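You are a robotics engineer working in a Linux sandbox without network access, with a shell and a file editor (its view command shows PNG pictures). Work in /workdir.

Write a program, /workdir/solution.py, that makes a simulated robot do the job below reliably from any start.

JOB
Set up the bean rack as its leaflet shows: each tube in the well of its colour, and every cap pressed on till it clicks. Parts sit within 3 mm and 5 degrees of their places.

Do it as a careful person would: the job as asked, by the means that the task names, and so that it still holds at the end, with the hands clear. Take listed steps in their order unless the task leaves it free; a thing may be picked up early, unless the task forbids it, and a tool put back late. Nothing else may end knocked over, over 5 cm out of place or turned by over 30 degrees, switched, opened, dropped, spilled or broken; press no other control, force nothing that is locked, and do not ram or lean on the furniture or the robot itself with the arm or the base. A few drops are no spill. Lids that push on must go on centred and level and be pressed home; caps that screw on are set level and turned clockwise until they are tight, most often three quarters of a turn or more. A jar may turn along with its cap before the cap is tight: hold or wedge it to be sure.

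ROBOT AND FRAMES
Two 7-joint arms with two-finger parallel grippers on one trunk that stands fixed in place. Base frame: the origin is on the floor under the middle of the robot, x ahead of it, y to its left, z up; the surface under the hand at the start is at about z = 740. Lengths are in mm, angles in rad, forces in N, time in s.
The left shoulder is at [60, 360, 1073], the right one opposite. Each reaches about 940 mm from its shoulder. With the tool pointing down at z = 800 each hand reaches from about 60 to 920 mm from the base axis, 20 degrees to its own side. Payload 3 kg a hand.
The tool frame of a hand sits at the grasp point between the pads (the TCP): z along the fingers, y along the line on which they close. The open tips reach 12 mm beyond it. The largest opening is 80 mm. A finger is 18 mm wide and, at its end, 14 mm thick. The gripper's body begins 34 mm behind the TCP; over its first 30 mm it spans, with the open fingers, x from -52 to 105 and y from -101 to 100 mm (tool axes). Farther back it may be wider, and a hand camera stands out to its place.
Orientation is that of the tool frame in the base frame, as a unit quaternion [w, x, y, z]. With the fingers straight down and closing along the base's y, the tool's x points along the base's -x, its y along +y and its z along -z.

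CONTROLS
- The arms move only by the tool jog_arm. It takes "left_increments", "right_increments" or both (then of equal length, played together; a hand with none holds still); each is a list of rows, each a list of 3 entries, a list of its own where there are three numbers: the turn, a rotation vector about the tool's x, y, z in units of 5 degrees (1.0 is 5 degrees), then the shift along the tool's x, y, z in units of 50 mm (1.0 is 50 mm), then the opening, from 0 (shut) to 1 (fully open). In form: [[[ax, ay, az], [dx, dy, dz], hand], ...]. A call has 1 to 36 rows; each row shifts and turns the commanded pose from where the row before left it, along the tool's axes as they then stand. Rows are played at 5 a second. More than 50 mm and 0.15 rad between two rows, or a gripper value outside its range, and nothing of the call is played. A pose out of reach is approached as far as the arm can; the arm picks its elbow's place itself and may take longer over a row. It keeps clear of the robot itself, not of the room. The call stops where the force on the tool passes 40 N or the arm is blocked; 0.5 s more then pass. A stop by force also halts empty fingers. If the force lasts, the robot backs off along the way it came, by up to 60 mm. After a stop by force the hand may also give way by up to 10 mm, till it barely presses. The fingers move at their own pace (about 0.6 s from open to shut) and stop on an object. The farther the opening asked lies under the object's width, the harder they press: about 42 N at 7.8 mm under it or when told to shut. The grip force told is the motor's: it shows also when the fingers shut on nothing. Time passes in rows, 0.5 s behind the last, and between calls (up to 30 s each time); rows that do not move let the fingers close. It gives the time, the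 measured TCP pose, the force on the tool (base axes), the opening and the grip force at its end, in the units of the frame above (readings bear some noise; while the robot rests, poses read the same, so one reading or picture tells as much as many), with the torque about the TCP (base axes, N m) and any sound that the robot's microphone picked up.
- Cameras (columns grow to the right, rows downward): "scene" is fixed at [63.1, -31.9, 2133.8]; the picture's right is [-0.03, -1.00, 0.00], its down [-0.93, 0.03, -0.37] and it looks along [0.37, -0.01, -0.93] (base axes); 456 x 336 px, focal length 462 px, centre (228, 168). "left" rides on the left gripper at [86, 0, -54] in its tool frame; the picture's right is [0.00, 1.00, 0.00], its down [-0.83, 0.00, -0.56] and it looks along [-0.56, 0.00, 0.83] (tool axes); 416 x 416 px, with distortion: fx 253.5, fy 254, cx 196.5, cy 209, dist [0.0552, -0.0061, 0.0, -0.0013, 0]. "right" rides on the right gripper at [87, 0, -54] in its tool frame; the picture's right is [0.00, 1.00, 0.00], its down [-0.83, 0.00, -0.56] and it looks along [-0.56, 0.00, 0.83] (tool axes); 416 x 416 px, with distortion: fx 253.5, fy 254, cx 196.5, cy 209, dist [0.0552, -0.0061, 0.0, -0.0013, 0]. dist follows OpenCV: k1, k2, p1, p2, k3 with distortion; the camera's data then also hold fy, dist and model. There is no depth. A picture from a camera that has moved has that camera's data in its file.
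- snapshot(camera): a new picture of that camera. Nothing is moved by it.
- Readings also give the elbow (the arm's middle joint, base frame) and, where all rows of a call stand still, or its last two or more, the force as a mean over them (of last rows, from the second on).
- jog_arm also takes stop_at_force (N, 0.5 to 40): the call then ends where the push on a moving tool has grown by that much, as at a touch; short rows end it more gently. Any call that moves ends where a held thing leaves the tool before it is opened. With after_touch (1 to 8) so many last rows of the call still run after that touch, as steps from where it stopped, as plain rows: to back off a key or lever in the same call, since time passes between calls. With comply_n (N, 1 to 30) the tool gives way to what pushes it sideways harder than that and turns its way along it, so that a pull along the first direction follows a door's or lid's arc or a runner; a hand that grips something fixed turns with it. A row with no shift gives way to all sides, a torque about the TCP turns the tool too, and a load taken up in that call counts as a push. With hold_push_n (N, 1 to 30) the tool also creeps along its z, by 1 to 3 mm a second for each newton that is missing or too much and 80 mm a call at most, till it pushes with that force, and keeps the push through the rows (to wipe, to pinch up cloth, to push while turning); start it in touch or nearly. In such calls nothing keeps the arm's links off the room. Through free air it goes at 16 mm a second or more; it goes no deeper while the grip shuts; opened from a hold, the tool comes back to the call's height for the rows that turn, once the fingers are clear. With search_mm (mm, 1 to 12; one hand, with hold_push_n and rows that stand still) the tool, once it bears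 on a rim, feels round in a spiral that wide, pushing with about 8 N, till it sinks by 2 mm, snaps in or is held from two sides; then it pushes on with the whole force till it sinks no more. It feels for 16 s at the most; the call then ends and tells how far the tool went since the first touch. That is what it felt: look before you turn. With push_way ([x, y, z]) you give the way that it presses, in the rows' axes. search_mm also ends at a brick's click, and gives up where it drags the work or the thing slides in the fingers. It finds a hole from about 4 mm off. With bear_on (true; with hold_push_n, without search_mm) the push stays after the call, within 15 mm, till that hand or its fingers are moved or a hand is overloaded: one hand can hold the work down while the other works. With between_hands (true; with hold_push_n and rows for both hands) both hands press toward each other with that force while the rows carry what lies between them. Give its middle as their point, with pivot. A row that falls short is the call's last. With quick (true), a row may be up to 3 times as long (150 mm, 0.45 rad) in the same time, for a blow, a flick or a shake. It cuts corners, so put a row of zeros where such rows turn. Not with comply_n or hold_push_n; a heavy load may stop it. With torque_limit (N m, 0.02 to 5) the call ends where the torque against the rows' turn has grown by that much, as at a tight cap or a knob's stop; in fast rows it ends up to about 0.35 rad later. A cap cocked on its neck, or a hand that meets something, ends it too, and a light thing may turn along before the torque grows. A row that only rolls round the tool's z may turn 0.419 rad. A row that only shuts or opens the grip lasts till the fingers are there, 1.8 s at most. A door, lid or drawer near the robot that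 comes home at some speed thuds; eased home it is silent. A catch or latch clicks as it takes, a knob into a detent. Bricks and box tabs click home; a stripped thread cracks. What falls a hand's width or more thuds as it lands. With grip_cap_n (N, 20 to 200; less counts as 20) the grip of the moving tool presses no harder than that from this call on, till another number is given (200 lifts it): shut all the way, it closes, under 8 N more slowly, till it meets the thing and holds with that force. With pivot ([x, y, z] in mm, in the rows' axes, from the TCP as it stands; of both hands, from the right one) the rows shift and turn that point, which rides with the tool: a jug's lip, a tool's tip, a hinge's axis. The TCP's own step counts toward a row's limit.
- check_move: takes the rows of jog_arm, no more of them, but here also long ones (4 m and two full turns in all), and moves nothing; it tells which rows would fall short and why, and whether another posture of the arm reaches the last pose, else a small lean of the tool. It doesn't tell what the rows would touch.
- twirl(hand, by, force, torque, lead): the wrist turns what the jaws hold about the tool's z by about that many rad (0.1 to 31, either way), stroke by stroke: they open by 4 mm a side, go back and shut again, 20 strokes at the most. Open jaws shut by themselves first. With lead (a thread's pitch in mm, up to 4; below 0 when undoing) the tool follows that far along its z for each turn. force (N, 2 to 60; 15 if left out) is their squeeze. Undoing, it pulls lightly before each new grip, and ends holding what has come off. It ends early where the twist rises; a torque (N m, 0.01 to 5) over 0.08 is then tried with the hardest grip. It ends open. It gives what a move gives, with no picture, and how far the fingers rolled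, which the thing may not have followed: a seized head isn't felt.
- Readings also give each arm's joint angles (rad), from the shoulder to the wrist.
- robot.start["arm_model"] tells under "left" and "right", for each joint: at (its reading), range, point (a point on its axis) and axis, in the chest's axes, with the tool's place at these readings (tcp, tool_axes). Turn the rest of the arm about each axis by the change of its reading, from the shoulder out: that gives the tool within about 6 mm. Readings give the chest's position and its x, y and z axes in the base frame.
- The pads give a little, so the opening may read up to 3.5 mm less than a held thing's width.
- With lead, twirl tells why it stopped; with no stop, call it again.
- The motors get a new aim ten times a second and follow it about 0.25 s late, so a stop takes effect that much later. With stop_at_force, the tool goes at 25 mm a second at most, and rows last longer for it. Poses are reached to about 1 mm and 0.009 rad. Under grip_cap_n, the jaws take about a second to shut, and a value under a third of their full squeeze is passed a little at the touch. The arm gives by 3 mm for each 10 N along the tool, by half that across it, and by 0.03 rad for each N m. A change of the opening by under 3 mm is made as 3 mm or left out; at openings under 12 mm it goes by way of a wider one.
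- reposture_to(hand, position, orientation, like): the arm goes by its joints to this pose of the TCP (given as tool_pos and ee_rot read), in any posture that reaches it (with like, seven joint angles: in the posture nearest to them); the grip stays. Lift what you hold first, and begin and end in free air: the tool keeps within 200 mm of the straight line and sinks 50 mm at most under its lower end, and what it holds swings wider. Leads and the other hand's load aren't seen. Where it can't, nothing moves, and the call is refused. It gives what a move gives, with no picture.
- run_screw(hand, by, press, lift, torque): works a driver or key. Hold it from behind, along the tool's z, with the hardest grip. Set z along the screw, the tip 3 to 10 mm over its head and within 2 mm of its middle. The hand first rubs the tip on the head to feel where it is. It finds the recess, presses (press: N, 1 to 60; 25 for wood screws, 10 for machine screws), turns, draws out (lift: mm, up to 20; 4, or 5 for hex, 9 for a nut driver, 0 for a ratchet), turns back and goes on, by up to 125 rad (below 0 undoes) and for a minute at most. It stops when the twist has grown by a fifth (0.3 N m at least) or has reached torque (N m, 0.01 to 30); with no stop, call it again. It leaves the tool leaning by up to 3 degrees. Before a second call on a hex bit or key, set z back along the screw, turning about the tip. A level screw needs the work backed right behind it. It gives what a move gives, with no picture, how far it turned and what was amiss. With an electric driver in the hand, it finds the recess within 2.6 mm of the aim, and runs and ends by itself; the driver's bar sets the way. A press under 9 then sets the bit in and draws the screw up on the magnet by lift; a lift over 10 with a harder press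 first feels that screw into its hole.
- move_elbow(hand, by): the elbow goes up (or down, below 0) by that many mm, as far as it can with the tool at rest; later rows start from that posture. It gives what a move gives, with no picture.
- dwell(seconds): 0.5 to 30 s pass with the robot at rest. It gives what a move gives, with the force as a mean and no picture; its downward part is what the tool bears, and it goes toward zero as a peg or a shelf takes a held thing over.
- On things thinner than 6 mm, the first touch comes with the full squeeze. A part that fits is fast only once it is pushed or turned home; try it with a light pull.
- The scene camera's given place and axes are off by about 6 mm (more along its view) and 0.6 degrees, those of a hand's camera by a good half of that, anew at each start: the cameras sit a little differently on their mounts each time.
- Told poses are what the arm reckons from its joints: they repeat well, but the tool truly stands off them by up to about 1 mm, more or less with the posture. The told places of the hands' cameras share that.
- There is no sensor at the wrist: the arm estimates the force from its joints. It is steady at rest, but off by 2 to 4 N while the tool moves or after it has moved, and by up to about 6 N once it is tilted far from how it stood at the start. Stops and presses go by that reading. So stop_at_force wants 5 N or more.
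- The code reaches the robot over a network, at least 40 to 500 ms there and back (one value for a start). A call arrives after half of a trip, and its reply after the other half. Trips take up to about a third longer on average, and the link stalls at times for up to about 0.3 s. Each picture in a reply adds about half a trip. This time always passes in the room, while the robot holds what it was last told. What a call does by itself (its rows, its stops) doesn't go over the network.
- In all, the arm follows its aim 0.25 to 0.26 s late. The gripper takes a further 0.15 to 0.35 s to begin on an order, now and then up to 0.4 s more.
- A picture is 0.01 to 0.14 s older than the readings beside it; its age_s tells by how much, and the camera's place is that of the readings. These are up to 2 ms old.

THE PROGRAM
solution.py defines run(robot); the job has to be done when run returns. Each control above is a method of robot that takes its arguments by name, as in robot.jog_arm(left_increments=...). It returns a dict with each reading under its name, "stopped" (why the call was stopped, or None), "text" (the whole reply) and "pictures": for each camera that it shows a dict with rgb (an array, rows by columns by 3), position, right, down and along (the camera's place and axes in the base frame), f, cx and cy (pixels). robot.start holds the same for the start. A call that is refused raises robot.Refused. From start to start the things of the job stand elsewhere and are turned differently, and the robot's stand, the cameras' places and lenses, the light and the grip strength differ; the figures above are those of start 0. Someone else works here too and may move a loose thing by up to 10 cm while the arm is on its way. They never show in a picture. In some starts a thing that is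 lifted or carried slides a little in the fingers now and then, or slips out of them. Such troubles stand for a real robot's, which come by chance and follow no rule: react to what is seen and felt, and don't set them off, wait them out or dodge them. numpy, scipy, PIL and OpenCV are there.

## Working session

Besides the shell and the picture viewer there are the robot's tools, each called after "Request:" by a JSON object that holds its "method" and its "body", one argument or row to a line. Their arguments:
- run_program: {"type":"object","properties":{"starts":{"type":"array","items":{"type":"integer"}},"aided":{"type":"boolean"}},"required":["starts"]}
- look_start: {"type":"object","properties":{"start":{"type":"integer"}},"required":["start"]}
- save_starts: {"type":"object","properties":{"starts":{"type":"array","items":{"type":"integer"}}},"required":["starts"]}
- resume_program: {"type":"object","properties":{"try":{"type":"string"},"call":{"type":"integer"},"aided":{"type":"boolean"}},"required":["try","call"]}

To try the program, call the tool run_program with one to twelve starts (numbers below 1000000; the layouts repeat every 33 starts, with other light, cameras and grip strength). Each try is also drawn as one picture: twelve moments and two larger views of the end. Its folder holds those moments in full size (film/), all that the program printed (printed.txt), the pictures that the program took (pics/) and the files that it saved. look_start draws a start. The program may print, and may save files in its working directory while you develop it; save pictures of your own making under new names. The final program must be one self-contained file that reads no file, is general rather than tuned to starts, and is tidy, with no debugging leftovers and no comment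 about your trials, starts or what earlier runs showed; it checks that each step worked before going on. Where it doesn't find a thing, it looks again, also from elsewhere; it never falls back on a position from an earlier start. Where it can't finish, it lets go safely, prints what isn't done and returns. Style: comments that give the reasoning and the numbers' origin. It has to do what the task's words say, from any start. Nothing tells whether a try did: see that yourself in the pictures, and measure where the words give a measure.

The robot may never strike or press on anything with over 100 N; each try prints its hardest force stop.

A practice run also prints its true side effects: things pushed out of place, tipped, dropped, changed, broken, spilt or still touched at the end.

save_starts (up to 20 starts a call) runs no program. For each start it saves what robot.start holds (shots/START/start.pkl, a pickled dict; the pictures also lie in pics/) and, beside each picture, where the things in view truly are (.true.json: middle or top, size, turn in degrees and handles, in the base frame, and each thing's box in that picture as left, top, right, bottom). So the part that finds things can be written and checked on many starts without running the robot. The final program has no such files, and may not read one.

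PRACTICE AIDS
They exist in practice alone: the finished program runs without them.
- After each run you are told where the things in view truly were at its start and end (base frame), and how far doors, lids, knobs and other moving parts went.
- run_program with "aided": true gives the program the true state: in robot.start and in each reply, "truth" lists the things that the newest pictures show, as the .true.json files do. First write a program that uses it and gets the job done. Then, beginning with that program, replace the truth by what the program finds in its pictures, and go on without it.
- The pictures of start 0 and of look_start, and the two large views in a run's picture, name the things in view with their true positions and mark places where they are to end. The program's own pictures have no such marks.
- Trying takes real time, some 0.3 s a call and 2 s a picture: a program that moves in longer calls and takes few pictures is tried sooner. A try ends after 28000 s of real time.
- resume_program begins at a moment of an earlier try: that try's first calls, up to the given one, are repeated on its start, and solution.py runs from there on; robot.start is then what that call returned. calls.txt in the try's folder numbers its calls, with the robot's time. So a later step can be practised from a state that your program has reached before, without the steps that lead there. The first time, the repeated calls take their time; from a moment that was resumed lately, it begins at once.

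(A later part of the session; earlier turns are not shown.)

```bash
cd /workdir && cat src/d_find.py
```

```text
# ---------------------------------------------------------------- finding the things

CELL = 3.0
WORK_AREA = ((180, -560), (1060, 620))
GRID = np.stack(np.meshgrid(*[np.arange(low, high, CELL) for low, high in np.transpose(WORK_AREA)]), -1)
LEVEL = np.array([30, 30, 0.5, 0.2 * DEG, 0.2 * DEG, 0.3])  # slack of a thing that stands flat at a known height


def level(height):
    """The cells of the table's plan, at this height."""
    return np.dstack([GRID, np.full(GRID.shape[:2], height)])


def on_plan(image, points):
    return sample(image, (points[..., :2] - WORK_AREA[0]) / CELL)


def fuse(views, height, measure):
    """A plan of measure(view, pixels), averaged over the views; steep views count the most, and one alone less."""
    points, total, weight = level(height), 0, 0.15
    for view in views:
        pixels = view.project(points)
        share = cv2.erode(sample(view.free, pixels), np.ones((15, 15))) * unit(view.camera[:3, 3] - points)[..., 2] ** 2
        total, weight = total + share * measure(view, pixels), weight + share
    return (total / weight).astype(np.float32)


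def peaks(image, height, least, count):
    top = (image == maximum_filter(image, 9)) & (image > least)
    return level(height)[top][np.argsort(-image[top])[:count]]


def annulus_mean(image, inner, outer):
    n = int(outer / CELL)
    radius = CELL * np.hypot(*np.mgrid[-n:n + 1, -n:n + 1])
    kernel = ((radius >= inner) & (radius <= outer)).astype(np.float32)
    return cv2.filter2D(image, -1, kernel / kernel.sum())


def wood_plan(views, height):
    return fuse(views, height, lambda view, pixels: sample(view.wood, pixels))


def find_board(views):
    """The board, as the rectangle that has no wood just inside its edge and wood just outside."""
    wood = wood_plan(views, BOARD - 6)
    offsets = CELL * np.dstack(np.mgrid[-115:116, -115:116][::-1])
    best = -1.0, None
    for yaw in np.arange(-178, 0, 4) * DEG:
        beyond = (np.abs(offsets @ turn(Z * yaw)[:2, :2]) - BOARD_HALF).max(2)
        kernel = (np.sign(beyond) * (np.abs(beyond) < 24)).astype(np.float32)
        match = cv2.filter2D(wood, -1, kernel / (kernel > 0).sum(), borderType=cv2.BORDER_CONSTANT)
        if match.max() > best[0]:
            best = match.max(), pose(level(BOARD).reshape(-1, 3)[match.argmax()], turn(Z * yaw))
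    return fit(views, board_outline, best[1], LEVEL, (14, 10, 6, 4))[0] if best[0] > 0.25 else None


def find_leaflet(views, board):
    """The leaflet behind the board, as the sheet that has wood before its foot and beside its lower corners."""
    up = np.array([0, np.sin(LEAFLET_LEAN), np.cos(LEAFLET_LEAN)])
    edge = [(X * x, up, -Y) for x in np.linspace(-190, 190, 8)]
    edge += [(X * side * LEAFLET_HALF_WIDTH + up * v, -X * side, X * side) for side in (-1, 1) for v in (20, 50, 80, 110)]
    probes = np.array([[point + 7 * inward for point, inward, _ in edge], [point + 7 * out for point, _, out in edge]])

    def best_of(start, xs, ys, yaws):
        poses = np.array([start @ pose((x, y, 0), turn(Z * yaw)) for x, y, yaw in itertools.product(xs, ys, yaws)])
        points = np.einsum("nij,skj->nski", poses[:, :3, :3], probes) + poses[:, None, None, :3, 3]
        total, weight = 0, 1
        for view in views:
            wood, seen = view.read(view.wood, points)
            total, weight = total + seen.all(1) * (wood[:, 1] - wood[:, 0]), weight + seen.all(1)
        scores = (total / weight).mean(1)
        return scores.max(), poses[scores.argmax()]

    behind = board @ pose((0, BOARD_HALF[1], TABLE - BOARD))
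    _, T = best_of(behind, np.arange(-500, 501, 12), np.arange(5, 130, 10), np.array([-4, 0, 4]) * DEG)
    score, T = best_of(T, np.arange(-16, 17, 4), np.arange(-12, 13, 3), np.arange(-4, 5) * DEG)
    return T if score > 0.15 else None


def best_row(maps, height):
    """The best row of five marks a pitch apart, mark k being read in maps[k]: (score, pose of its middle)."""
    ways = np.array([heading(a) for a in np.arange(0, 360, 2) * DEG])
    best = 0.0, None
    for k, image in enumerate(maps):
        for peak in peaks(image, height, 0.1, 10):
            scores = np.mean([np.sqrt(on_plan(m, peak + ways * PITCH * (j - k)).clip(0)) for j, m in enumerate(maps)], 0)
            way = ways[scores.argmax()]
            if scores.max() > best[0]:
                best = scores.max(), pose(peak + way * PITCH * (2 - k), axes(Z, way))
    return best


def best_fit(results, least):
    T, share, _ = max(results, key=lambda result: result[1], default=(None, 0, 0))
    return T if share > least else None


def find_base(views, outline):
    """The base, by its row of coloured labels. The bands of tubes in it make a row too, which lies to one side."""
    rows, results = [], []
    for support in (BOARD, TABLE):
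        height = support + BASE_HEIGHT - WELL_DEPTH
        maps = [annulus_mean(fuse(views, height, lambda v, pixels: sample(v.paint[c], pixels)), 0, 9) for c in COLOURS]
        rows.append(best_row(maps, height))
    for aside, (score, row) in itertools.product((0, 14, -14, 28, -28, 42, -42, 56, -56, 70, -70), rows):
        if score > 0.3 and (aside == 0 or best_fit(results, 0.6) is None):
            start = row @ pose((0, aside - LABEL_Y, WELL_DEPTH))
            results.append(fit(views, outline, start, (20, 20, 6, 0.07, 0.07, 0.1), (12, 10, 8, 5, 3)))
    DBG.append([round(r[1],2) for r in results])
    return best_fit(results, 0.3)


def find_bar(views, base):
    """The loose bar, by its row of holes: dark spots in wood, or on the table just their rims."""
    def holes(view, pixels):
        light = sample(view.light, pixels)
        depth = annulus_mean(light, 18, 22) - annulus_mean(light, 0, 14)
        return np.clip(depth, 0, 0.6) * annulus_mean(sample(view.wood, pixels), 18, 22) ** 2

    results = []
    for height in (BAR_ON_RESTS, BOARD + BAR_THICK, TABLE + BAR_THICK, base[2, 3] + PIN_TOP + BAR_THICK / 2):
        local = apply(inverse(base), level(height))
        off_block = (np.abs(local[..., 0]) > 130) | (np.abs(local[..., 1]) > 25) | (local[..., 2] > SHOULDER)
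        score, row = best_row([fuse(views, height, holes) * off_block] * 5, height)
        if score > 0.2:
            result = fit(views, bar_outline, row, reaches=(10, 8, 6))
            if np.linalg.norm(result[0][:3, 3] - base[:3, 3]) > 15:  # else it has settled on the base's wells
                results.append(result)
    return best_fit(results, 0.25)


def band_scores(views, colour, poses):
    """For each pose, how well the band would be of the colour and its surroundings not: 0 to 1."""
    middles, axis = np.array([T[:3, 3] for T in poses]), np.array([T[:3, 2] for T in poses])
    # (angle round the tube from the eye, radius, height)
    inside = [(a, TUBE_RADIUS, z) for a in (-0.8, 0, 0.8) for z in np.linspace(BAND[0] + 5, BAND[1] - 5, 5)]
    outside = [(a, TUBE_RADIUS + 6, z) for a in (-1.5, 1.5) for z in np.linspace(BAND[0] + 5, BAND[1] - 5, 3)]
    outside += [(a, TUBE_RADIUS, z) for a in (-0.5, 0, 0.5) for z in (BAND[0] - 8, BAND[1] + 8)]
    angle, radius, height = np.array(inside + outside).T[..., None]
    total, weight = 0, 0.2
    for view in views:
        sight = unit(view.camera[:3, 3] - middles)
        across = np.cross(axis, sight)
        side, front = unit(across)[:, None], unit(np.cross(across, axis))[:, None]
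        paint, seen = view.read(view.paint[colour], middles[:, None] + height * axis[:, None]
                                + radius * (np.cos(angle) * front + np.sin(angle) * side))
        share = seen.all(1) * (across ** 2).sum(1) * np.minimum(view.scale(middles), 1)
        score = paint[:, :len(inside)].mean(1) - 1.5 * paint[:, len(inside):].mean(1)
        total, weight = total + share * score.clip(0), weight + share
    return total / weight


def foil_end_lead(views, T):
    """Above 0 if T's z points to the foil: 15 mm beyond the band it is clear there, and dark with beans below."""
    middle, axis, total, weight = apply(T, Z * BAND_MIDDLE), T[:3, 2], 0, 0.02
    for view in views:
        side = unit(np.cross(axis, view.camera[:3, 3] - middle))
        front, levels, squareness = np.cross(side, axis), [], 1
        for end in (1, -1):
            tip = middle + end * axis * (BAND[1] - BAND_MIDDLE + 15.5)
            slant = end * axis @ unit(view.camera[:3, 3] - tip)
            # Seen aslant, the beans reach farthest on the tube's near or far side.
            outermost = -front * np.clip(30 * slant, -11, 11)
            probes = [tip + outermost + axis * along + side * across for along in (-2, 2) for across in (-6, 0, 6)]
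            levels.append(view.read(view.red, np.array(probes)))
            squareness *= 1 - slant ** 2
        if levels[0][1].all() and levels[1][1].all():
            share = (squareness * min(view.scale(middle), 1.5)) ** 2
            total, weight = total + share * (np.median(levels[0][0]) - np.median(levels[1][0])), weight + share
    return total / weight


def is_upright(T):
    return T[2, 2] > 0.7


def settle_tube(views, colour, T, reaches=(12, 8, 5, 3, 2)):
    """Fits a tube near T. A lying one gets its z towards the foil."""
    if is_upright(T):
        return fit(views, tube_outline(colour), pose(T[:3, 3]), (30, 30, 1.5, 0.5 * DEG, 0.5 * DEG, 0.01), reaches)
    T, share, count = fit(views, tube_outline(colour), T, (30, 30, 3, 0.3, 0.3, 0.5), reaches)
    return T @ TUBE_REVERSED if foil_end_lead(views, T) < 0 else T, share, count


def find_tube(views, colour):
    """A loose tube, by its band: each patch of the colour suggests poses, and all views judge them."""
    guesses = []
    for view in views:
        mask = cv2.morphologyEx((view.paint[colour] * view.free > 0.5).astype(np.uint8), cv2.MORPH_CLOSE, np.ones((3, 3)))
        _, _, stats, centroids = cv2.connectedComponentsWithStats(mask)
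        for area, pixel in zip(stats[1:, cv2.CC_STAT_AREA], centroids[1:]):
            spot = view.on_level(pixel, BOARD + 20)
            inside = (spot[:2] > WORK_AREA[0]).all() and (spot[:2] < WORK_AREA[1]).all()
            if inside and 250 < area / view.scale(spot) ** 2 < 4500:  # a band shows 30 x 53 mm, more when it stands
                for support in (TABLE, BOARD):
                    # What shows of a standing band lies 12 mm before the tube's axis on average.
                    front = view.on_level(pixel, support + TUBE_HALF + BAND_MIDDLE)
                    guesses.append(pose(front + 12 * unit((front - view.camera[:3, 3]) * (1, 1, 0)) - Z * BAND_MIDDLE))
                    middle = view.on_level(pixel, support + TUBE_RADIUS + 6) - 6 * Z
                    guesses += [pose(middle - heading(a) * BAND_MIDDLE, axes(heading(a), Z))
                                for a in np.arange(0, 180, 15) * DEG]
    if not guesses:
        return None
    tried, results = [], []
    for k in np.argsort(-band_scores(views, colour, guesses)):
        if len(tried) < 5 and all(np.linalg.norm(guesses[k][:3, 3] - T[:3, 3]) > 12 for T in tried):
            tried.append(guesses[k])
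            T, share, count = settle_tube(views, colour, guesses[k])
            results.append((T, band_scores(views, colour, [T])[0] * share, count))
    return best_fit(results, 0.15)


def hollowness(views, T):
    """Above 0 if the end of the cap that T's z points to is the open one: its rim is lighter than what lies within."""
    total, weight = 0, 0.05
    for view in views:
        facing = T[:3, 2] @ unit(view.camera[:3, 3] - T[:3, 3])
        radii = (CAP_RADIUS - 1.3, CAP_RADIUS - 2.3, CAP_BORE - 3, CAP_BORE - 6)
        light, seen = view.read(view.light, apply(T, [ring(r, np.sign(facing) * CAP_HALF)[0] for r in radii]))
        seen = seen.all(0)
        if seen.mean() > 0.6:
            contrast = np.median((light[:2].max(0) - light[2:].min(0))[seen])
            share = (facing * min(view.scale(T[:3, 3]), 2)) ** 2
            total, weight = total + share * np.sign(facing) * (contrast - 0.08), weight + share
    return total / weight


def settle_cap(views, T):
    """Fits a cap near T, with its z towards the closed end. One that is nearly flat stands on the table or board."""
    T, share, count = fit(views, cap_outline, T, (30, 30, 8, 0.3, 0.3, 0.3), (10, 8, 5, 3, 2, 1.5))
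    support = min(TABLE, BOARD, key=lambda height: abs(T[2, 3] - CAP_HALF - height))
    if abs(T[2, 2]) > np.cos(14 * DEG) and abs(T[2, 3] - CAP_HALF - support) < 4:
        T = pose((T[0, 3], T[1, 3], support + CAP_HALF))
    return T @ REVERSED if hollowness(views, T) > 0 else T, share, count


def find_caps(views, board, taken):
    """The poses of loose caps, the surest first. `taken` tells for points whether another thing is there."""
    def around(image, radius, count):
        steps = [np.round(heading(a)[:2] * radius / CELL).astype(int) for a in np.arange(count) * 2 * np.pi / count]
        return np.array([np.roll(image, step, (0, 1)) for step in steps])

    def stands_out(view, pixels):
        # A cap is lighter than the board and less brown than the table, to nearly all sides.
        maps = [annulus_mean(sample(m, pixels), 0, 9) for m in (view.red, view.blue)]
        red, blue = (m - around(m, 33, 8) for m in maps)
        return np.clip(np.sort(np.maximum(blue, 2 * (blue - red)), 0)[1:4].mean(0), 0, 0.6)

    height = TABLE + 20  # between the tops of caps on the table and the middles of those on the board
    blobs, found = fuse(views, height, stands_out), []
    # A cap fills a disc; a stripe does not, and goes on to both sides.
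    blobs = np.sort(around(blobs, 7, 8), 0)[1] - 0.7 * np.minimum(*np.split(around(blobs, 26, 24), 2)).max(0)
    blobs = annulus_mean(blobs, 0, 5)
    for spot in [spot for spot in peaks(blobs, height, 0.05, 60) if not taken(spot)][:16]:
        near = [v for v in views if v.scale(spot) > 0.45 and v.read(v.free, spot)[1]]
        local = apply(inverse(board), spot)
        beyond = np.abs(local[:2]) - BOARD_HALF
        guesses = [pose(spot + Z * (support + CAP_HALF - height)) for support, possible in
                   ((BOARD, beyond.max() < 8), (TABLE, beyond.max() > 8)) if possible]
        if abs(beyond.max()) < 30:  # it may lean on the board's edge
            outward = board[:3, beyond.argmax()] * np.sign(local[beyond.argmax()])
            guesses.append(pose(spot, axes(Z + 0.7 * outward, outward)))
        results = [settle_cap(near, T) for T in guesses if near]
        if best_fit(results, 0.7) is None:  # or lie on its side
            results += [settle_cap(near, pose(spot + Z * (guesses[0][2, 3] + CAP_HALF - height), axes(heading(a), Z)))
                        for a in np.arange(0, 180, 45) * DEG if near]
        T, share, count = max(results, key=lambda result: result[1], default=(None, 0, 0))
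        if share > 0.68 and count > 60 and T[2, 3] < BOARD + 35 and not taken(T[:3, 3]):
            found.append((share, T))
    found = [T for _, T in sorted(found, key=lambda entry: -entry[0])]
    return [T for k, T in enumerate(found) if all(distance(T, other) > 25 for other in found[:k])]
DBG=[]
```

```bash
cd /workdir && cat src/e_room.py src/f_plan.py
```

```text
# ---------------------------------------------------------------- the room and the parts in it

ROOMY = 15.0  # more clearance than this makes no difference


class Solid:
    """A box between two corners in the frame T, or the cylinder round z that fills it, to be kept `margin` off."""

    def __init__(self, T, box, is_round=False, margin=2.5):
        low, high = np.array(box, float)
        self.T, self.half = T @ pose((low + high) / 2), (high - low) / 2
        self.is_round, self.margin = is_round, margin
        self.top = self.T[2, 3] + np.abs(self.T[2, :3]) @ self.half

    def distance(self, points):
        local = np.abs((points - self.T[:3, 3]) @ self.T[:3, :3])
        if self.is_round:
            local[..., 0], local[..., 1] = np.hypot(local[..., 0], local[..., 1]), 0
        beyond = local - self.half
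        return np.linalg.norm(beyond.clip(0), axis=-1) + np.minimum(beyond.max(-1), 0) - self.margin

    def skin(self, spacing):
        ticks = [np.linspace(-half, half, int(2 * half / spacing) + 2) for half in self.half]
        points = np.stack(np.meshgrid(*ticks), -1).reshape(-1, 3)
        points = points[(np.abs(points) > self.half - 0.01).any(1)]
        if self.is_round:
            points[:, :2] /= np.maximum(np.hypot(points[:, 0], points[:, 1]) / self.half[0], 1)[:, None]
        return apply(self.T, points)


@lru_cache(maxsize=None)
def hand_skin(gap):
    """Points on the hand, each with a radius: the body's are sparser than the fingers', so they are thicker."""
    skins = [Solid(np.eye(4), box).skin(7 if k < 6 else 14) for k, box in enumerate(hand_boxes(gap))]
    return np.vstack([np.c_[skin, np.full(len(skin), 0 if k < 6 else 3)] for k, skin in enumerate(skins)])


def clearance(skin, path, solids):
    """The least room between the solids and a skin that is carried along the path."""
    path, least = np.array(path), ROOMY
    points = skin[:, :3] @ path[:, :3, :3].transpose(0, 2, 1) + path[:, None, :3, 3]
    radii = np.broadcast_to(skin[:, 3], points.shape[:2])
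    lowest, span = points[..., 2] - radii, (np.linalg.norm(skin[:, :3], axis=1) + skin[:, 3]).max()
    for solid in solids:
        near = (solid.distance(path[:, :3, 3]) < span + least)[:, None] & (lowest < solid.top + solid.margin + least)
        if near.any():
            least = min(least, (solid.distance(points[near]) - radii[near]).min())
    return least


class Part:
    """A part of the rack. T is its pose, or None while that is unknown; `grip` is its pose in the hand that holds it."""
    boxes, is_round, width, step = [], False, 0.0, 30  # step: mm a row while it is carried
    entry, hover = 0.0, 25.0  # how far over its seat it first meets the rack, and from where the seat is looked at

    def __init__(self, name):
        self.name, self.T, self.hand, self.grip = name, None, None, None
        self.seated, self.failures = False, 0

    def solids(self, T=None):
        return [Solid(self.T if T is None else T, box, self.is_round) for box in self.boxes]

    def skin(self, T):
        return np.vstack([solid.skin(8) for solid in self.solids(T)])

    def displacement(self, A, B):
        """How far its corners lie apart between two poses."""
        points = np.vstack([corners(box) for box in self.boxes]) * ((0.7, 0.7, 1) if self.is_round else 1)
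        return np.linalg.norm(apply(A, points) - apply(B, points), axis=1).max()

    def squared(self, grip):
        """The grip once the pads have centred the part and turned it parallel to themselves."""
        across = unit(grip[1, :3] * (self.is_round, 1, 0))
        grip = pose(R=turn(swing(grip[:3, :3] @ across, Y))) @ grip
        return shifted(grip, -Y * grip[1, 3])

    def spins(self):
        """The turns about its z that leave it looking the same."""
        return [pose(R=turn(Z * a * DEG)) for a in range(0, 360, 15 if self.is_round else 180)]

    def grasps(self):
        """(cost, tool pose in its frame): the fingers close across it, at any slant about their closing line."""
        first = pose(R=axes(Z, self.T[2, :3] + 1e-3 * X)) if self.is_round else np.eye(4)  # x points uphill
        return [(cost, first @ pose(spot) @ spin @ tool_pose((0, 0, 0), 0, slant * DEG) @ pose(-Z * back))
                for cost, slant, spot, back in self.holds() for spin in (self.spins() if self.is_round else HALF_TURNS)]


HALF_TURNS = [np.eye(4), pose(R=turn(Z * np.pi))]
SLANTS = (0, -12, 12, -24, 24)


class Base(Part):
    boxes = [((-143, -46, -BASE_HEIGHT), (143, 30, -WELL_DEPTH)), ((-121, -23, -WELL_DEPTH), (121, 23, 0))]
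    boxes += [((x - 9, -9, -WELL_DEPTH), (x + 9, 9, PIN_TOP)) for x in (-POST_X, POST_X)]
    width, step = 2 * BLOCK_HALF[1], 18  # it weighs 16 N, and the fingers get only 6 mm of the block
    outline = staticmethod(base_outline)

    def holds(self):
        """(cost, slant, spot, how far the TCP stays back). The tips stop 3 mm over the plate, and then feel for it."""
        return [((slant / 12) ** 2, slant, Z * (3 - WELL_DEPTH), 12 + 9 * np.tan(abs(slant) * DEG))
                for slant in (0, -6, 6, -12, 12, -18, 18, -25, 25)]


class Bar(Part):
    boxes = [((-143, -23, -BAR_THICK), (143, 23, 0))]
    width, entry, hover = 2 * BAR_HALF[1], PIN_TOP - SHOULDER, 55.0
    outline = seated_outline = staticmethod(bar_outline)

    def holds(self):
        return [((x / 70) ** 2 + (slant / 15) ** 2 + (back + 3) / 4, slant, X * x, back)
                for x in range(-125, 126, 25) for slant in SLANTS for back in (-3, 1, 4.5)]


class Tube(Part):
    boxes, is_round = [((-TUBE_RADIUS, -TUBE_RADIUS, -TUBE_HALF), (TUBE_RADIUS, TUBE_RADIUS, TUBE_HALF))], True
    width, entry, hover = 2 * TUBE_RADIUS, BAR_SEAT[2, 3] + WELL_DEPTH, 75.0

    def __init__(self, colour):
        super().__init__(colour + " tube")
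        self.colour, self.outline = colour, tube_outline(colour, foil=True)
        self.seated_outline = tube_outline(colour, in_rack=True)

    def holds(self):
        """From the foil end, or from the side. There the camera had best be away from the end that is handed over."""
        return [((slant / 15) ** 2, slant, Z * (TUBE_HALF - 15), 0) for slant in SLANTS] + [
            (cost + back / 4 + (side > 0), side * 90 + slant, Z * z, back)
            for cost, z in ((0, 0), (0.5, -14), (1.5, -28), (6, 14), (7, 28))
            for side in (-1, 1) for slant in SLANTS for back in (0, 2, 5)]


class Cap(Part):
    boxes, is_round = [((-CAP_RADIUS, -CAP_RADIUS, -CAP_HALF), (CAP_RADIUS, CAP_RADIUS, CAP_HALF))], True
    width, entry, hover = 2 * CAP_RADIUS, 2 * CAP_HALF - 4, 62.0
    outline = seated_outline = staticmethod(cap_outline)

    def __init__(self, tube):
        super().__init__(f"cap for the {tube.name}")
        self.tube, self.clicked = tube, False

    def holds(self):
        """With the TCP 5.5 mm short of its middle, the tips stay 2.5 mm over what it stands on."""
        return [((((slant + 90) % 180 - 90) / 15) ** 2 + (back - 5.5) / 3, slant, 0 * Z, back)
                for slant in range(-180, 180, 12) for back in (5.5, 7.5, 10)]


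class Room:
    """What the hands have to keep clear of."""

    def __init__(self):
        self.base, self.bar, self.tubes = Base("base"), Bar("guide bar"), [Tube(colour) for colour in COLOURS]
        self.caps = [Cap(tube) for tube in self.tubes]
        self.parts = [self.base, self.bar] + self.tubes + self.caps
        self.board = self.leaflet = self.wood = None

    def held_by(self, hand):
        return next((p for p in self.parts if p.hand == hand), None)

    def standing(self):
        return [p for p in self.parts if p.T is not None and not p.hand]

    def solids(self, without=()):
        solids = [Solid(np.eye(4), ((0, -2000, 0), (2000, 2000, TABLE)), margin=1)]
        if self.board is not None:
            x, y = BOARD_HALF
            boxes = [((-x, -y, TABLE - BOARD), (x, y, 0))] + [((r - 5, -105, 0), (r + 5, -45, 9)) for r in (-75, 75)]
            solids += [Solid(self.board, box, margin=1) for box in boxes]  # the board, and the bar's rests on it
            solids.append(Solid(self.board, ((-2000, 340, -20), (2000, 900, 2000))))  # the wall
        if self.leaflet is not None:
            sheet = (-LEAFLET_HALF_WIDTH, 0, 0), (LEAFLET_HALF_WIDTH, 150, LEAFLET_LENGTH)
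            solids.append(Solid(self.leaflet @ pose(R=turn(-X * LEAFLET_LEAN)), sheet, margin=10))
        return solids + [solid for p in self.standing() if p not in without for solid in p.solids()]

    def clutter(self, points):
        """How much of the table under these points is covered, by whatever thing: 0 to 1."""
        on_board = (np.abs(apply(inverse(self.board), points)[:, :2]) < np.add(BOARD_HALF, 8)).all(1)
        return np.mean(~on_board * ramp(on_plan(self.wood, points), 0.6, 0.2))

    def seat_of(self, part):
        if part is self.bar:
            return self.base.T @ BAR_SEAT
        if part in self.tubes:
            return self.base.T @ pose((well_x(part.colour), 0, TUBE_HALF - WELL_DEPTH))
        return part.tube.T @ CAP_SEAT


# ---------------------------------------------------------------- planning

HOVER = 90.0     # from this far back, the point between the pads' way lies in the middle of the picture
TRAVEL = 10.0    # clearance on the way: the arm cuts corners a little
SPARES = (12, 7)  # how much wider than a part the fingers open, if there is room and if there is not
WRIST = np.array([[0, 0, 0, 75.0]])  # a ball round each wrist joint
PARK = {hand: tool_pose((400, 430 * SIDE[hand], 1080), -25 * DEG * SIDE[hand]) for hand in HANDS}
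MEETING = np.array([480.0, 0, 980])  # where a part changes hands

State = namedtuple("State", "tool joints")
Move = namedtuple("Move", "cost hand tool opening route end")  # the route leads to a pose short of `tool`


def awkwardness(hand, tool):
    """A cheap guess of how badly the pose suits the arm. Its last joint is midway with the camera 45 degrees outward."""
    lean, yaw = lean_and_yaw(tool)
    natural = np.arctan2(tool[1, 3] - 360 * SIDE[hand], tool[0, 3] - 60) - 45 * DEG * SIDE[hand]
    return (wrapped(yaw - natural) / (130 * DEG)) ** 2 + max(0, -SIDE[hand] * tool[1, 3] / 100)


def crowding(room):
    return 2 * ramp(room, 8, 0) ** 2


def cheapest(options, work_out, enough=4):
    """The best result of work_out(*option) over options that begin with a lower bound of its cost."""
    results = []
    for option in sorted(options, key=lambda option: option[0]):
        if len(results) == enough or any(result.cost <= option[0] for result in results):
            break
        results += filter(None, [work_out(*option)])
    return min(results, key=lambda result: result.cost, default=None)


def second_holds(part, grip):
    """(cost, pose in the holding tool's frame) of the ways in which the other hand can take a part from its upper end."""
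    holder = [Solid(np.eye(4), box) for box in hand_boxes(part.width)]
    for cost, grasp in part.grasps():
        if grasp[2, 2] < -np.cos(13 * DEG):
            hold = grip @ grasp
            room = clearance(hand_skin(part.width + SPARES[0]), segment(hold @ pose(-Z * HOVER), hold, 30), holder)
            if room > 1:
                yield cost + crowding(room), hold


class Planner:
    """Chooses grasps and ways that keep clear of the room and within the arms' reach. The idle arm is parked."""

    def __init__(self, arms, room):
        self.arms, self.room = arms, room

    def state(self, hand):
        return State(self.arms.aim[hand], self.arms.joints(hand))

    def follow(self, hand, state, path, solids):
        """The state at the path's end, if the arm can follow it with its wrist clear."""
        chain = self.arms.chain[hand]
        track = chain.follow(state.joints, path)
        if track is None:
            return None
        wrist = [pose(point) for q in track[::-3] for point in chain.forward(q)[1][5:]]
        return State(path[-1], track[-1]) if clearance(WRIST, wrist, solids) > 0 else None

    def strain(self, hand, state):
        """A cost for joints near their ends and for a nearly straight elbow."""
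        low, high = self.arms.chain[hand].range.T
        return (ramp(np.minimum(state.joints - low, high - state.joints), 0.4, 0.1).sum()
                + 2 * ramp(state.joints[3], 1.0, 0.65))

    def route(self, hand, state, goal, opening, solids, load=None, grip=None):
        """The lowest clear way: straight, or up, across and down. Returns its rows and the state at its end."""
        skin, step, start = hand_skin(opening), 40, state.tool
        if load:
            points = load.skin(grip)
            skin, step = np.vstack([skin, np.c_[points, np.zeros(len(points))]]), load.step
        if clearance(skin, [goal], solids) < 0:
            return None, None
        top = max(start[2, 3], goal[2, 3])
        levels = [[shifted(T, Z * (top + rise - T[2, 3])) for T in (start, goal)] for rise in range(0, 260, 20)]
        for long_way in (False, True):
            if self.arms.chain[hand].follow(state.joints, segment(start, goal, 80, long_way)) is None:
                continue
            for a, b in [(start, goal)] + levels:
                if (clearance(skin, [a, b], solids) >= TRAVEL
                        and clearance(skin, segment(a, b, 20, long_way), solids) >= TRAVEL):
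                    # A row at rest in each corner lets the arm catch up.
                    path = (segment(start, a, step) + [a] + segment(a, b, step, long_way) + [b] + segment(b, goal, step))
                    end = self.follow(hand, state, path, solids)
                    if end and clearance(skin, segment(b, goal, 15), solids) >= 0:
                        return path, end
                    break
        return None, None

    def reach(self, cost, hand, state, tool, hover, part, solids, grip=None):
        """The move that brings the fingers to `tool`, in a straight line from `hover`; with a grip, carrying the part."""
        for spare in SPARES:
            opening = part.width + spare
            if clearance(hand_skin(opening), [tool], solids) < 0:
                continue
            room = clearance(hand_skin(opening), segment(hover, tool, 12), solids)
            if room < 0:
                continue
            route, end = self.route(hand, state, hover, opening, solids, part if grip is not None else None, grip)
            end = end and self.follow(hand, end, segment(hover, tool, 45), solids)
            if end is None:
                return None
            # The table, the board and the part itself are bound to be near, and are known well.
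            others = [s for s in solids[2:] if s.distance(tool[:3, 3]) > 8]
            cost += (spare != SPARES[0]) + crowding(clearance(hand_skin(opening), segment(hover, tool, 30), others))
            return Move(cost + self.strain(hand, end) + len(route) / 60, hand, tool, opening, route, end)
        return None

    def put(self, part, places, hand, state, grip, most_lean=28):
        """How to bring a held part to one of the places, each a (cost, pose)."""
        solids, options = self.room.solids(without=[part]), []
        for cost, place in places:
            tool = place @ inverse(grip)
            if lean_of(tool) < most_lean * DEG:
                options.append((cost + (lean_of(tool) / (25 * DEG)) ** 2 + awkwardness(hand, tool), tool))
        return cheapest(options, lambda cost, tool: self.reach(
            cost, hand, state, tool, shifted(tool, Z * part.hover), part, solids, grip), enough=3)

    def grasp_options(self, part):
        tools = [(cost, part.T @ grasp) for cost, grasp in part.grasps()]
        return [(cost + (lean_of(tool) / (25 * DEG)) ** 2, tool) for cost, tool in tools if lean_of(tool) < 42 * DEG]

    def pick(self, part, places, without=()):
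        """How to take a part, if possible so that the same hand can bring it to one of the places."""
        solids, options = self.room.solids(without), []
        for (cost, tool), hand in itertools.product(self.grasp_options(part), HANDS):
            # Whether the part can be put straight in its place shows in its slant; else it has to change hands.
            askew = tool[:3, 2] @ part.T[:3, 2] > -np.cos(28 * DEG)
            if SIDE[hand] * tool[1, 3] > -200:  # beyond this the parked arm is in the way
                options.append((cost + 6 * askew + awkwardness(hand, tool), hand, tool, askew))

        def work_out(cost, hand, tool, askew):
            move = self.reach(cost, hand, self.state(hand), tool, tool @ pose(-Z * HOVER), part, solids)
            if move is None:
                return None
            skin = apply(tool, hand_skin(move.opening)[:, :3])
            extra = 5 * self.room.clutter(skin[np.argsort(skin[:, 2])[:200]])
            grip = inverse(tool) @ part.T
            if places and (askew or not self.put(part, places, hand, move.end, grip)):
                # If it cannot be handed over either, it can at least be left at a better place.
                extra += 6 * (not askew) + 15 * (not part.is_round or next(second_holds(part, grip), None) is None)
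            return move._replace(cost=move.cost + extra)

        return cheapest(options, work_out, enough=12)

    def handover(self, part, places):
        """The giver's route to the meeting, and the taker's move to hold the part from its upper end."""
        giver, taker, solids = part.hand, OTHER[part.hand], self.room.solids()
        giver_boxes, holds = hand_boxes(part.width), list(second_holds(part, part.grip))
        offers = [tool_pose(MEETING, -SIDE[giver] * (90 + swivel) * DEG, -lean * DEG) @ pose(R=turn(Z * roll * DEG))
                  for swivel in (0, -20, 20) for lean in range(15, 106, 15) for roll in range(0, 360, 30)]
        options = []
        for (k, offer), (cost, hold) in itertools.product(enumerate(offers), holds):
            tool = offer @ hold
            if SIDE[taker] * tool[1, 2] < 0 and tool[2, 2] < 0.3:  # the taker comes from its own side
                options.append((cost + sum((lean_of(T) / (60 * DEG)) ** 2 + 2 * T[0, 2] ** 2 - T[0, 2] + awkwardness(h, T)
                                           for h, T in ((giver, offer), (taker, tool))), k, tool))

        @lru_cache(maxsize=None)
        def offering(k):
            route, end = self.route(giver, self.state(giver), offers[k], part.width + SPARES[0], solids, part, part.grip)
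            back = end and self.follow(giver, end, segment(offers[k], offers[k] @ pose(-Z * HOVER), 45), solids)
            return (route, self.strain(giver, end)) if back else (None, 0)

        def work_out(cost, k, tool):
            route, strain = offering(k)
            around = solids + [Solid(offers[k], box) for box in giver_boxes] + part.solids(offers[k] @ part.grip)
            move = route and self.reach(cost + strain, taker, self.state(taker), tool, tool @ pose(-Z * HOVER), part, around)
            if move and self.put(part, places, taker, move.end, inverse(tool) @ offers[k] @ part.grip):
                return move._replace(route=(route, move.route))
            return None

        return cheapest(sorted(options, key=lambda option: option[0])[:300], work_out, enough=3)

    def sites(self):
        """Places for the base on the table before the board, where both hands reach all wells with ease.

        The finished rack must leave room to take the other parts. The table's edge is 400 mm before the board's middle.
        """
        room = self.room
        solids, needs = room.solids(without=[room.base]), []
        for part in room.standing():
            if part is not room.base and apply(inverse(room.board), part.T[:3, 3])[1] < -80:
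                skin, options = hand_skin(part.width + SPARES[0]), sorted(self.grasp_options(part), key=lambda o: o[0])
                clear = (tool for _, tool in options if clearance(skin, [tool], solids) >= 0)
                needs.append([apply(tool, skin[::3, :3]) for tool in itertools.islice(clear, 24 if abs(part.T[2, 2]) > 0.7 else 4)])
        sites = []
        for x, y in itertools.product(range(-250, 251, 25), (-335, -320, -305, -290)):
            T = room.board @ pose((x, y, TABLE + BASE_HEIGHT - BOARD))
            rack = Solid(T, ((-143, -46, -BASE_HEIGHT), (143, 46, 90)))
            upper = Solid(T, ((-143, -23, -BASE_HEIGHT), (143, 23, 90)))
            if abs(T[1, 3]) < 170 and clearance(np.c_[rack.skin(12), np.zeros(len(rack.skin(12)))], [np.eye(4)], solids[1:]) > 5:
                cost = (T[1, 3] / 100) ** 2 + ((y + 305) / 40) ** 2 + 20 * room.clutter(rack.skin(20))
                cost += sum(6 * ramp(upper.distance(np.array(skins)).min(1).max(), 25, 0) ** 2 for skins in needs if skins)
                sites.append((cost, T))
        sites.sort(key=lambda site: site[0])
        return [(cost, T @ spin) for cost, T in sites[:4] for spin in HALF_TURNS]

    def spare_places(self, part, R):
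        """Free places on the table where a part can be left, standing or lying as near to the rotation R as it can."""
        up = np.sign(R[2, 2]) * Z
        if isinstance(part, Tube) and R[2, 2] < 0.7:
            up = unit(R[:, 2] * (1, 1, 0) + 1e-6 * X)
        R = turn(swing(R[:, 2], up)) @ R
        skin = part.skin(pose(R=R))
        skin, solids, places = np.c_[skin, np.full(len(skin), 25)], self.room.solids(without=[part])[1:], []
        for x, y, yaw in itertools.product(range(-400, 401, 50), range(-320, -180, 45), (0, 90, 180, 270)):
            T = self.room.board @ pose((x, y, TABLE - BOARD - skin[:, 2].min()))
            T[:3, :3] = turn(Z * yaw * DEG) @ R
            if clearance(skin, [T], solids) > 0:
                near_rack = ramp(min(s.distance(T[:3, 3]) for s in self.room.base.solids()), 170, 60)
                places.append((4 * near_rack + 20 * self.room.clutter(apply(T, skin[:, :3])) + distance(T, part.T) / 300, T))
        return places
```

```bash
cd /workdir && cat src/g_job.py
```

```text
# ---------------------------------------------------------------- the job

# Where the left hand looks from, as (x, y, z, yaw, tilt); the right hand mirrors it. All lie over the tallest things
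# and before the leaflet. The second tour is for when something was not found.
TOURS = (((420, 230, 1080, 0, 10), (690, 260, 1040, 0, 10), (680, 280, 1020, -90, 0), (560, 120, 1020, -160, 0),
          (500, 110, 990, -70, 25), (560, 20, 990, 0, 0), (640, 160, 1020, 55, 0)),
         ((330, 80, 1050, -30, 15), (480, 420, 1050, -20, 20), (720, 430, 1040, -30, 15), (730, 60, 990, -60, 20),
          (520, 300, 1040, -120, 20)))

# How far a fit may stray from what is expected: of a part at rest (base axes), of one in the fingers that has kept
# its place, and of one that has slid between the pads (tool axes).
RESTING = (30, 30, 0.7, 0.15 * DEG, 0.15 * DEG, 0.5)
LEANING = (30, 30, 1.5, 2 * DEG, 2 * DEG, 0.5)
GRIPPED = (0.8, 1.5, 0.8, 0.3 * DEG, 0.5 * DEG, 0.3 * DEG)
SLID = (15, 1.5, 15, 0.4 * DEG, 20 * DEG, 0.4 * DEG)

TOUCH = 7.0  # N; the force reading wanders by up to 4 N
MOST_FAILURES = 6  # for one part


class Job:
    def __init__(self, robot):
        self.robot, self.arms, self.room = robot, Arms(robot), Room()
        self.planner = Planner(self.arms, self.room)
        self.mounts, self.calibrated = {hand: np.eye(4) for hand in HANDS}, False
        self.parked_joints = {}

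    # ---- moving

    def check_hold(self, hand):
        part = self.room.held_by(hand)
        if part and not -5 < self.arms.gap(hand) - part.width < 3:
            part.hand = part.T = None
            raise Trouble(f"the {part.name} has left the fingers")

    def carry(self, hand, path):
        try:
            self.arms.travel(hand, path)
        finally:
            self.check_hold(hand)

    def go(self, hand, goal):
        """Goes there by a clear way. Tells whether there was one."""
        part = self.room.held_by(hand)
        route, _ = self.planner.route(hand, self.planner.state(hand), goal, part.width + 4 if part else 80,
                                      self.room.solids(), part, part and part.grip)
        if route:
            self.arms.opening[hand] = 0 if part else 80
            self.carry(hand, route)
        return bool(route)

    def park(self, hand):
        """Takes the hand out of the other's way, and back to its usual posture if the elbow has wandered."""
        arms = self.arms
        if distance(arms.aim[hand], PARK[hand]) > 5 and not self.go(hand, PARK[hand]):
            self.carry(hand, segment(arms.aim[hand], shifted(arms.aim[hand], Z * max(0, 1000 - arms.aim[hand][2, 3])), 30))
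        usual = self.parked_joints.setdefault(hand, arms.joints(hand))
        if distance(arms.aim[hand], PARK[hand]) > 5 or np.abs(arms.joints(hand) - usual).max() > 0.5:
            arms.reposture(hand, PARK[hand], usual)
            self.check_hold(hand)

    # ---- looking

    def look(self, hand):
        reply = self.arms.note(self.robot.snapshot(camera=hand))
        return View(reply["pictures"][hand], hand, self.arms.pose(hand), self.arms.gap(hand), self.mounts)

    def hide_around(self, view, T, but=()):
        """Takes what is held, and the parts that stand between the camera and the pose T, out of the picture."""
        eye = view.camera[:3, 3]
        for part in self.room.parts:
            if part.hand:
                part.T = self.arms.pose(part.hand) @ part.grip
            if part.T is not None and part not in but and part is not self.room.base and (
                    part.hand or np.linalg.norm(part.T[:3, 3] - eye) < np.linalg.norm(T[:3, 3] - eye) - 10):
                view.hide(part.skin(part.T))
        return view

    def tour(self, hand, stations):
        self.park(OTHER[hand])
        views = [self.look(hand) for station in stations if self.go(hand, station)]
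        part = self.room.held_by(hand)
        for view in views if part else ():
            view.hide(part.skin(view.tool @ part.grip))
        return views

    def rack_views(self):
        """Two close pictures of the rack from its side, low enough to show the bands under the caps."""
        base = self.room.base.T
        away = base[:3, 1] * np.sign(base[0, 1])
        stations = [tool_pose(apply(base, (x, 0, 175)) - 45 * away, np.arctan2(away[1], away[0])) for x in (-65, 65)]
        hand = min(HANDS, key=lambda h: (bool(self.room.held_by(h)), distance(self.arms.aim[h], base)))
        return self.tour(hand, stations)

    def survey(self):
        """Finds everything anew."""
        room, views = self.room, []
        for stations in TOURS:
            for hand in HANDS:
                s = SIDE[hand]
                views += self.tour(hand, [tool_pose((x, s * y, z), s * yaw * DEG, tilt * DEG)
                                          for x, y, z, yaw, tilt in stations])
            self.take_stock(views)
            if room.leaflet is not None and all(part.hand or part.T is not None for part in room.parts):
                break
        if room.board is None:
            raise Trouble("the board was not found")

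    def take_stock(self, views):
        room, base, bar = self.room, self.room.base, self.room.bar
        for part in room.standing():
            part.T = None
        if not base.hand:
            base.T = find_base(views)
        if base.T is None:
            return
        if base.seated:
            self.check_seats(views + self.rack_views())
        if not (bar.hand or bar.seated):
            bar.T = find_bar(views, base.T)
        if not self.calibrated and bar.T is not None:
            base.T, bar.T = calibrate(views, [(base_outline, base.T, FREE), (bar_outline, bar.T, FREE)], self.mounts)
            self.calibrated = True
        board = find_board(views)
        if board is None:
            return
        leaflet = find_leaflet(views, board)
        room.board, room.leaflet = board, room.leaflet if leaflet is None else leaflet
        room.wood = wood_plan(views, TABLE)
        for tube in room.tubes:
            if not (tube.hand or tube.seated):
                tube.T = find_tube(views, tube.colour)
        solids = room.solids()[4:]
        caps = find_caps(views, board, lambda spot: min(s.distance(spot) for s in solids) < 7)
        for cap, T in zip([cap for cap in room.caps if not (cap.hand or cap.seated)], caps):
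            cap.T = T

    def check_seats(self, views):
        """Sees which parts sit in the rack."""
        room = self.room
        outline = rack_outline if room.bar.seated else base_outline
        room.base.T = fit(views, outline, room.base.T, RESTING)[0]
        for part in room.parts[1:]:
            if not part.hand:
                under = part.tube if isinstance(part, Cap) else room.base
                part.seated = under.seated and self.sits(part, views)
                if isinstance(part, Cap) and not part.seated:
                    part.clicked = False

    def sits(self, part, views):
        seat = self.room.seat_of(part)
        T, share, count = fit(views, part.seated_outline, seat, (1.5, 1.5, 10, 2 * DEG, 2 * DEG, 0.5 * DEG))
        there = share > 0.55 and count > 15 and part.displacement(T, seat) < 4.5
        if there:
            part.T = T
        return there

    def look_again(self, part, view):
        """Fits a loose part in a close picture."""
        flat = np.abs(part.T[2, :3]).max() > np.cos(2 * DEG) or isinstance(part, Tube)
        T, share, count = fit([self.hide_around(view, part.T, but=[part])], part.outline, part.T,
                              RESTING if flat else LEANING)
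        if share < 0.55 or count < 15:
            raise Trouble(f"the {part.name} is not where it was")
        if isinstance(part, Tube) and not is_upright(T) and foil_end_lead([view], T) < -0.05:
            T = T @ TUBE_REVERSED
        if isinstance(part, Cap) and hollowness([view], T) > 0:
            T = T @ REVERSED
        part.T = T

    def see_grip(self, part, view):
        """Sees how the part sits in the fingers."""
        expected = view.tool @ part.grip
        kept = fit([view], part.outline, expected, GRIPPED, (3, 2, 1.5), view.tool)
        slid = fit([view], part.outline, expected, SLID, (10, 8, 5, 3, 2, 1.5), view.tool)
        T, share, _ = slid if slid[1] > kept[1] + 0.08 or part.displacement(slid[0], kept[0]) > 3 and slid[1] > kept[1] else kept
        if share > 0.4:
            part.grip = inverse(view.tool) @ T

    def see_seat(self, part, view):
        """Sees where exactly the part has to go, with the camera that has just seen the part."""
        room = self.room
        if isinstance(part, Cap):
            under, outline, slack = part.tube, tube_outline(part.tube.colour, True, True), (4, 4, 1, DEG, DEG, DEG)
        else:
            under, outline, slack = room.base, rack_outline if room.bar.seated else base_outline, (4, 4, 1, 0.1 * DEG, 0.1 * DEG, DEG)
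        self.hide_around(view, room.seat_of(part), but=[under, room.bar] if room.bar.seated else [under])
        T, share, count = fit([view], outline, under.T, slack, (5, 3, 2, 1.5))
        if share < 0.5 or count < 15:
            raise Trouble(f"the seat of the {part.name} is not where it was")
        under.T = T

    # ---- handling

    def close_on(self, part, hand, tool):
        """Moves the open fingers in along their own line, shuts them, and sees that they have the part."""
        arms, back = self.arms, self.arms.aim[hand]
        near = tool @ pose(-Z * 45)
        stop = arms.play(hand, segment(back, near, 15)) or arms.play(hand, segment(near, tool, 5), stop_at_force=TOUCH)
        if part is self.room.base and not stop:  # get all of the block that there is
            arms.line(hand, shifted(tool, -Z * 6), 1, stop_at_force=TOUCH)
            arms.line(hand, shifted(arms.aim[hand], Z * 1.0))
        if not stop or distance(arms.pose(hand), tool) < 3:
            opening = arms.opening[hand]
            arms.grip(hand, 0)
            if -5 < arms.gap(hand) - part.width < 3:
                return part.squared(inverse(arms.pose(hand)) @ part.T)
            arms.grip(hand, opening)
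        arms.line(hand, back, 15)
        raise Trouble(f"the fingers missed the {part.name}")

    def take(self, part, places):
        for _ in range(4):
            move = self.planner.pick(part, places)
            if move is None:
                self.make_room(part)
                continue
            hand, grasp = move.hand, inverse(part.T) @ move.tool
            self.park(OTHER[hand])
            self.arms.opening[hand] = move.opening
            self.carry(hand, move.route)
            self.look_again(part, self.look(hand))
            tool = part.T @ grasp
            room = clearance(hand_skin(move.opening), segment(self.arms.aim[hand], tool, 12), self.room.solids())
            if distance(tool, move.tool) < 12 and angle_between(tool, move.tool) < 8 * DEG and room > -1.5:
                part.grip, part.hand = self.close_on(part, hand, tool), hand
                self.carry(hand, segment(self.arms.aim[hand], shifted(self.arms.aim[hand], Z * 12), 5))
                return
        raise Trouble(f"there is no way to take the {part.name}")

    def make_room(self, part):
        """Moves a loose part aside that keeps the hand from this one."""
        loose = [p for p in self.room.standing() if not p.seated and p is not part and distance(p.T, part.T) < 220]
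        loose.sort(key=lambda p: (not p.is_round, distance(p.T, part.T)))
        for other in [p for p in loose if self.planner.pick(part, None, without=[p])] + loose:
            if self.planner.pick(other, None):
                self.take(other, None)
                return self.leave(other)
        raise Trouble(f"the {part.name} is out of reach")

    def hand_over(self, part, places):
        """Turns the part the right way up by passing it to the other hand."""
        arms, giver, taker = self.arms, part.hand, OTHER[part.hand]
        self.park(taker)
        for _ in range(3):
            move = self.planner.handover(part, places)
            if move is None:
                break
            planned = part.grip
            self.carry(giver, move.route[0])
            own = self.look(giver)
            self.see_grip(part, own)
            if isinstance(part, Tube) and foil_end_lead([own], own.tool @ part.grip) < -0.05:
                part.grip = part.grip @ TUBE_REVERSED
            if part.displacement(planned, part.grip) > 6:
                continue
            grasp = inverse(arms.aim[giver] @ planned) @ move.tool
            arms.opening[taker] = move.opening
            self.carry(taker, move.route[1])
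            view = self.look(taker)
            for box in hand_boxes(arms.gap(giver))[:4]:
                view.hide(apply(arms.pose(giver), corners(box)))
            part.T = arms.pose(giver) @ part.grip
            T, share, _ = fit([view], part.outline, part.T, (1.5, 1.5, 1.5, DEG, DEG, DEG), (4, 3, 2, 1.5))
            part.T = T if share > 0.5 else part.T
            part.grip, part.hand = self.close_on(part, taker, part.T @ grasp), taker
            arms.grip(giver, part.width + SPARES[0])
            self.carry(giver, segment(arms.aim[giver], arms.aim[giver] @ pose(-Z * HOVER), 20))
            self.check_hold(taker)
            return self.park(giver)
        self.leave(part)
        raise Trouble(f"there is no way to turn the {part.name} over")

    def line_up(self, part, places, most_lean=28):
        """Carries the part over one of the places(), and looks. Returns the tool's pose for it, and the opening."""
        hand, arms = part.hand, self.arms
        self.park(OTHER[hand])
        for _ in range(3):
            choices = places()
            move = self.planner.put(part, choices, hand, self.planner.state(hand), part.grip, most_lean)
            if move is None:
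                return None
            place = move.tool @ part.grip
            self.carry(hand, move.route)
            self.see_grip(part, view := self.look(hand))
            if part.displacement(place, move.tool @ part.grip) < 8:
                return place, move.opening, view
        raise Trouble(f"the {part.name} keeps sliding in the fingers")

    def lower(self, part, place, entry):
        """Lowers the part till it stands, feeling for the way in where it catches. Tells whether it got down."""
        arms, hand, tool = self.arms, part.hand, place @ inverse(part.grip)
        high, low = shifted(tool, Z * (entry + 20)), shifted(tool, Z * (entry + 7))
        self.carry(hand, segment(arms.aim[hand], high, 15) + segment(high, low, 4))
        # The arm lags its aim by up to 1 mm; making up for all of that at once overshoots.
        start = shifted(low, 0.7 * (low - arms.pose(hand))[:3, 3] * (1, 1, 0))
        for searches_left in (2, 1, 0):
            bottom = shifted(start, Z * (tool[2, 3] - 6 - start[2, 3]))
            arms.play(hand, [start] + segment(start, bottom, 2), stop_at_force=TOUCH)
            self.check_hold(hand)
            if arms.pose(hand)[2, 3] - tool[2, 3] < 4.5:
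                return True
            if not (entry and searches_left):
                break
            arms.play(hand, [arms.aim[hand]] * 3, hold_push_n=8, search_mm=4.5, push_way=(-tool[2, :3]).tolist())
            start = shifted(arms.aim[hand], 0 * Z)
        self.carry(hand, segment(arms.aim[hand], shifted(arms.aim[hand], Z * (entry + 20)), 8))
        return False

    def press(self, hand):
        """Presses down, about 10 N more with each step, till the cap clicks or the arm's limit of 40 N is reached."""
        arms = self.arms
        for _ in range(8):
            if arms.clicked or arms.play(hand, [shifted(arms.aim[hand], -Z * 1.2)] * 2):
                break
        arms.play(hand, [shifted(arms.pose(hand), Z * 0.5)])

    def release(self, part, opening):
        arms, hand = self.arms, part.hand
        part.T, part.hand = arms.pose(hand) @ part.grip, None
        arms.grip(hand, opening)
        self.carry(hand, segment(arms.aim[hand], shifted(arms.aim[hand], Z * 75), 15))
        return self.look(hand)

    def leave(self, part):
        """Puts a held part down on a free place of the table."""
        R = (self.arms.aim[part.hand] @ part.grip)[:3, :3]
        part.T = self.arms.aim[part.hand] @ part.grip
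        found = self.line_up(part, lambda: self.planner.spare_places(part, R), most_lean=45)
        if not (found and self.lower(part, found[0], 0)):
            raise Trouble(f"there is no place to leave the {part.name}")
        view = self.release(part, found[1])
        part.T = found[0]
        self.look_again(part, view)

    def set_base(self):
        """Sets the base flat on the table before the board."""
        base, sites = self.room.base, self.planner.sites()
        if not base.hand:
            self.take(base, sites)
        found = self.line_up(base, lambda: sites)
        if not (found and self.lower(base, found[0], 0)):
            raise Trouble("the base could not be set down")
        view = self.release(base, found[1])
        base.T, base.seated = found[0], True
        self.look_again(base, view)

    def install(self, part):
        """Brings the bar, a tube or a cap to its seat."""
        room = self.room

        def places():
            return [(0, room.seat_of(part) @ spin) for spin in part.spins()]

        if not part.hand:
            self.take(part, places())
        for _ in range(4):
            found = self.line_up(part, places)
            if found is None:
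                self.hand_over(part, places()) if part.is_round else self.leave(part)
                if not part.hand:
                    return
                continue
            (place, opening, view), hand = found, part.hand
            spin = inverse(room.seat_of(part)) @ place
            if part is room.bar:  # it hides the base, so step aside
                over = self.arms.aim[hand]
                if not any(self.go(hand, shifted(over, over[:3, 1] * side)) for side in (95 * np.sign(over[0, 1]), -95 * np.sign(over[0, 1]))):
                    raise Trouble("there is no view of the base")
                view = self.look(hand)
                self.go(hand, over)
            self.see_seat(part, view)
            self.arms.clicked = False
            if self.lower(part, room.seat_of(part) @ spin, part.entry):
                if isinstance(part, Cap):
                    self.press(hand)
                    part.clicked = self.arms.clicked
                view = self.release(part, opening)
                part.seated = self.sits(part, [self.hide_around(view, part.T, but=[part, room.bar])])
                if not part.seated:
                    raise Trouble(f"the {part.name} does not seem to sit right")
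                return
        self.leave(part)
        raise Trouble(f"the {part.name} does not go in")

    def press_again(self, cap):
        """Presses a cap that has not clicked with the shut fingertips."""
        arms = self.arms
        hand = min(HANDS, key=lambda h: distance(arms.aim[h], cap.T))
        self.park(OTHER[hand])
        tips = tool_pose(apply(cap.T, Z * (CAP_HALF + 12)), -SIDE[hand] * 60 * DEG)
        if not self.go(hand, shifted(tips, Z * 30)):
            raise Trouble(f"the {cap.name} is out of reach")
        arms.grip(hand, 0)
        arms.clicked = False
        arms.line(hand, shifted(tips, -Z * 6), 3, stop_at_force=TOUCH)
        self.press(hand)
        cap.clicked = arms.clicked
        self.carry(hand, segment(arms.aim[hand], shifted(tips, Z * 60), 15))
        if not cap.clicked:
            cap.failures += MOST_FAILURES // 2

    # ---- the order of things

    def undone(self):
        return [p for p in self.room.parts if not p.seated or isinstance(p, Cap) and not p.clicked]

    def next_part(self):
        """The leaflet's next part that has not been given up and has something to sit on."""
        room = self.room
        for part in self.undone():
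            under = part.tube if isinstance(part, Cap) else room.bar if part in room.tubes else room.base
            if part.failures < MOST_FAILURES and (under.seated or part is room.base):
                return part
        return None

    def step(self, part):
        for held in [p for p in self.room.parts if p.hand and p is not part]:
            self.leave(held)
        if part.T is None and not part.hand:
            raise Trouble(f"the {part.name} was not found")
        if part is self.room.base:
            self.set_base()
        elif part.seated:
            self.press_again(part)
        else:
            self.install(part)

    def do(self):
        unsure, part = True, self.room.base
        for _ in range(60):
            try:
                if unsure:
                    self.survey()
                unsure, part = False, self.next_part()
                if part is None and self.room.base.T is not None:
                    self.check_seats(self.rack_views())
                    unsure = self.next_part() is not None
                if part is None and not unsure:
                    break
                if part:
                    self.step(part)
            except (Trouble, self.robot.Refused) as trouble:
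                print("Looking again, as", trouble)
                unsure = True
                if part:
                    part.failures += 1

    def finish(self):
        for part in [p for p in self.room.parts if p.hand]:
            try:
                self.leave(part)
            except (Trouble, self.robot.Refused) as trouble:
                print("Not put down:", trouble)
        for hand in HANDS:
            try:
                self.park(hand)
            except (Trouble, self.robot.Refused) as trouble:
                print("Not parked:", trouble)
        undone = [part.name for part in self.undone()]
        print("Not done: " + ", ".join(undone) if undone else "The rack is set up, and all five caps have clicked.")


def run(robot):
    job = Job(robot)
    job.do()
    job.finish()
```

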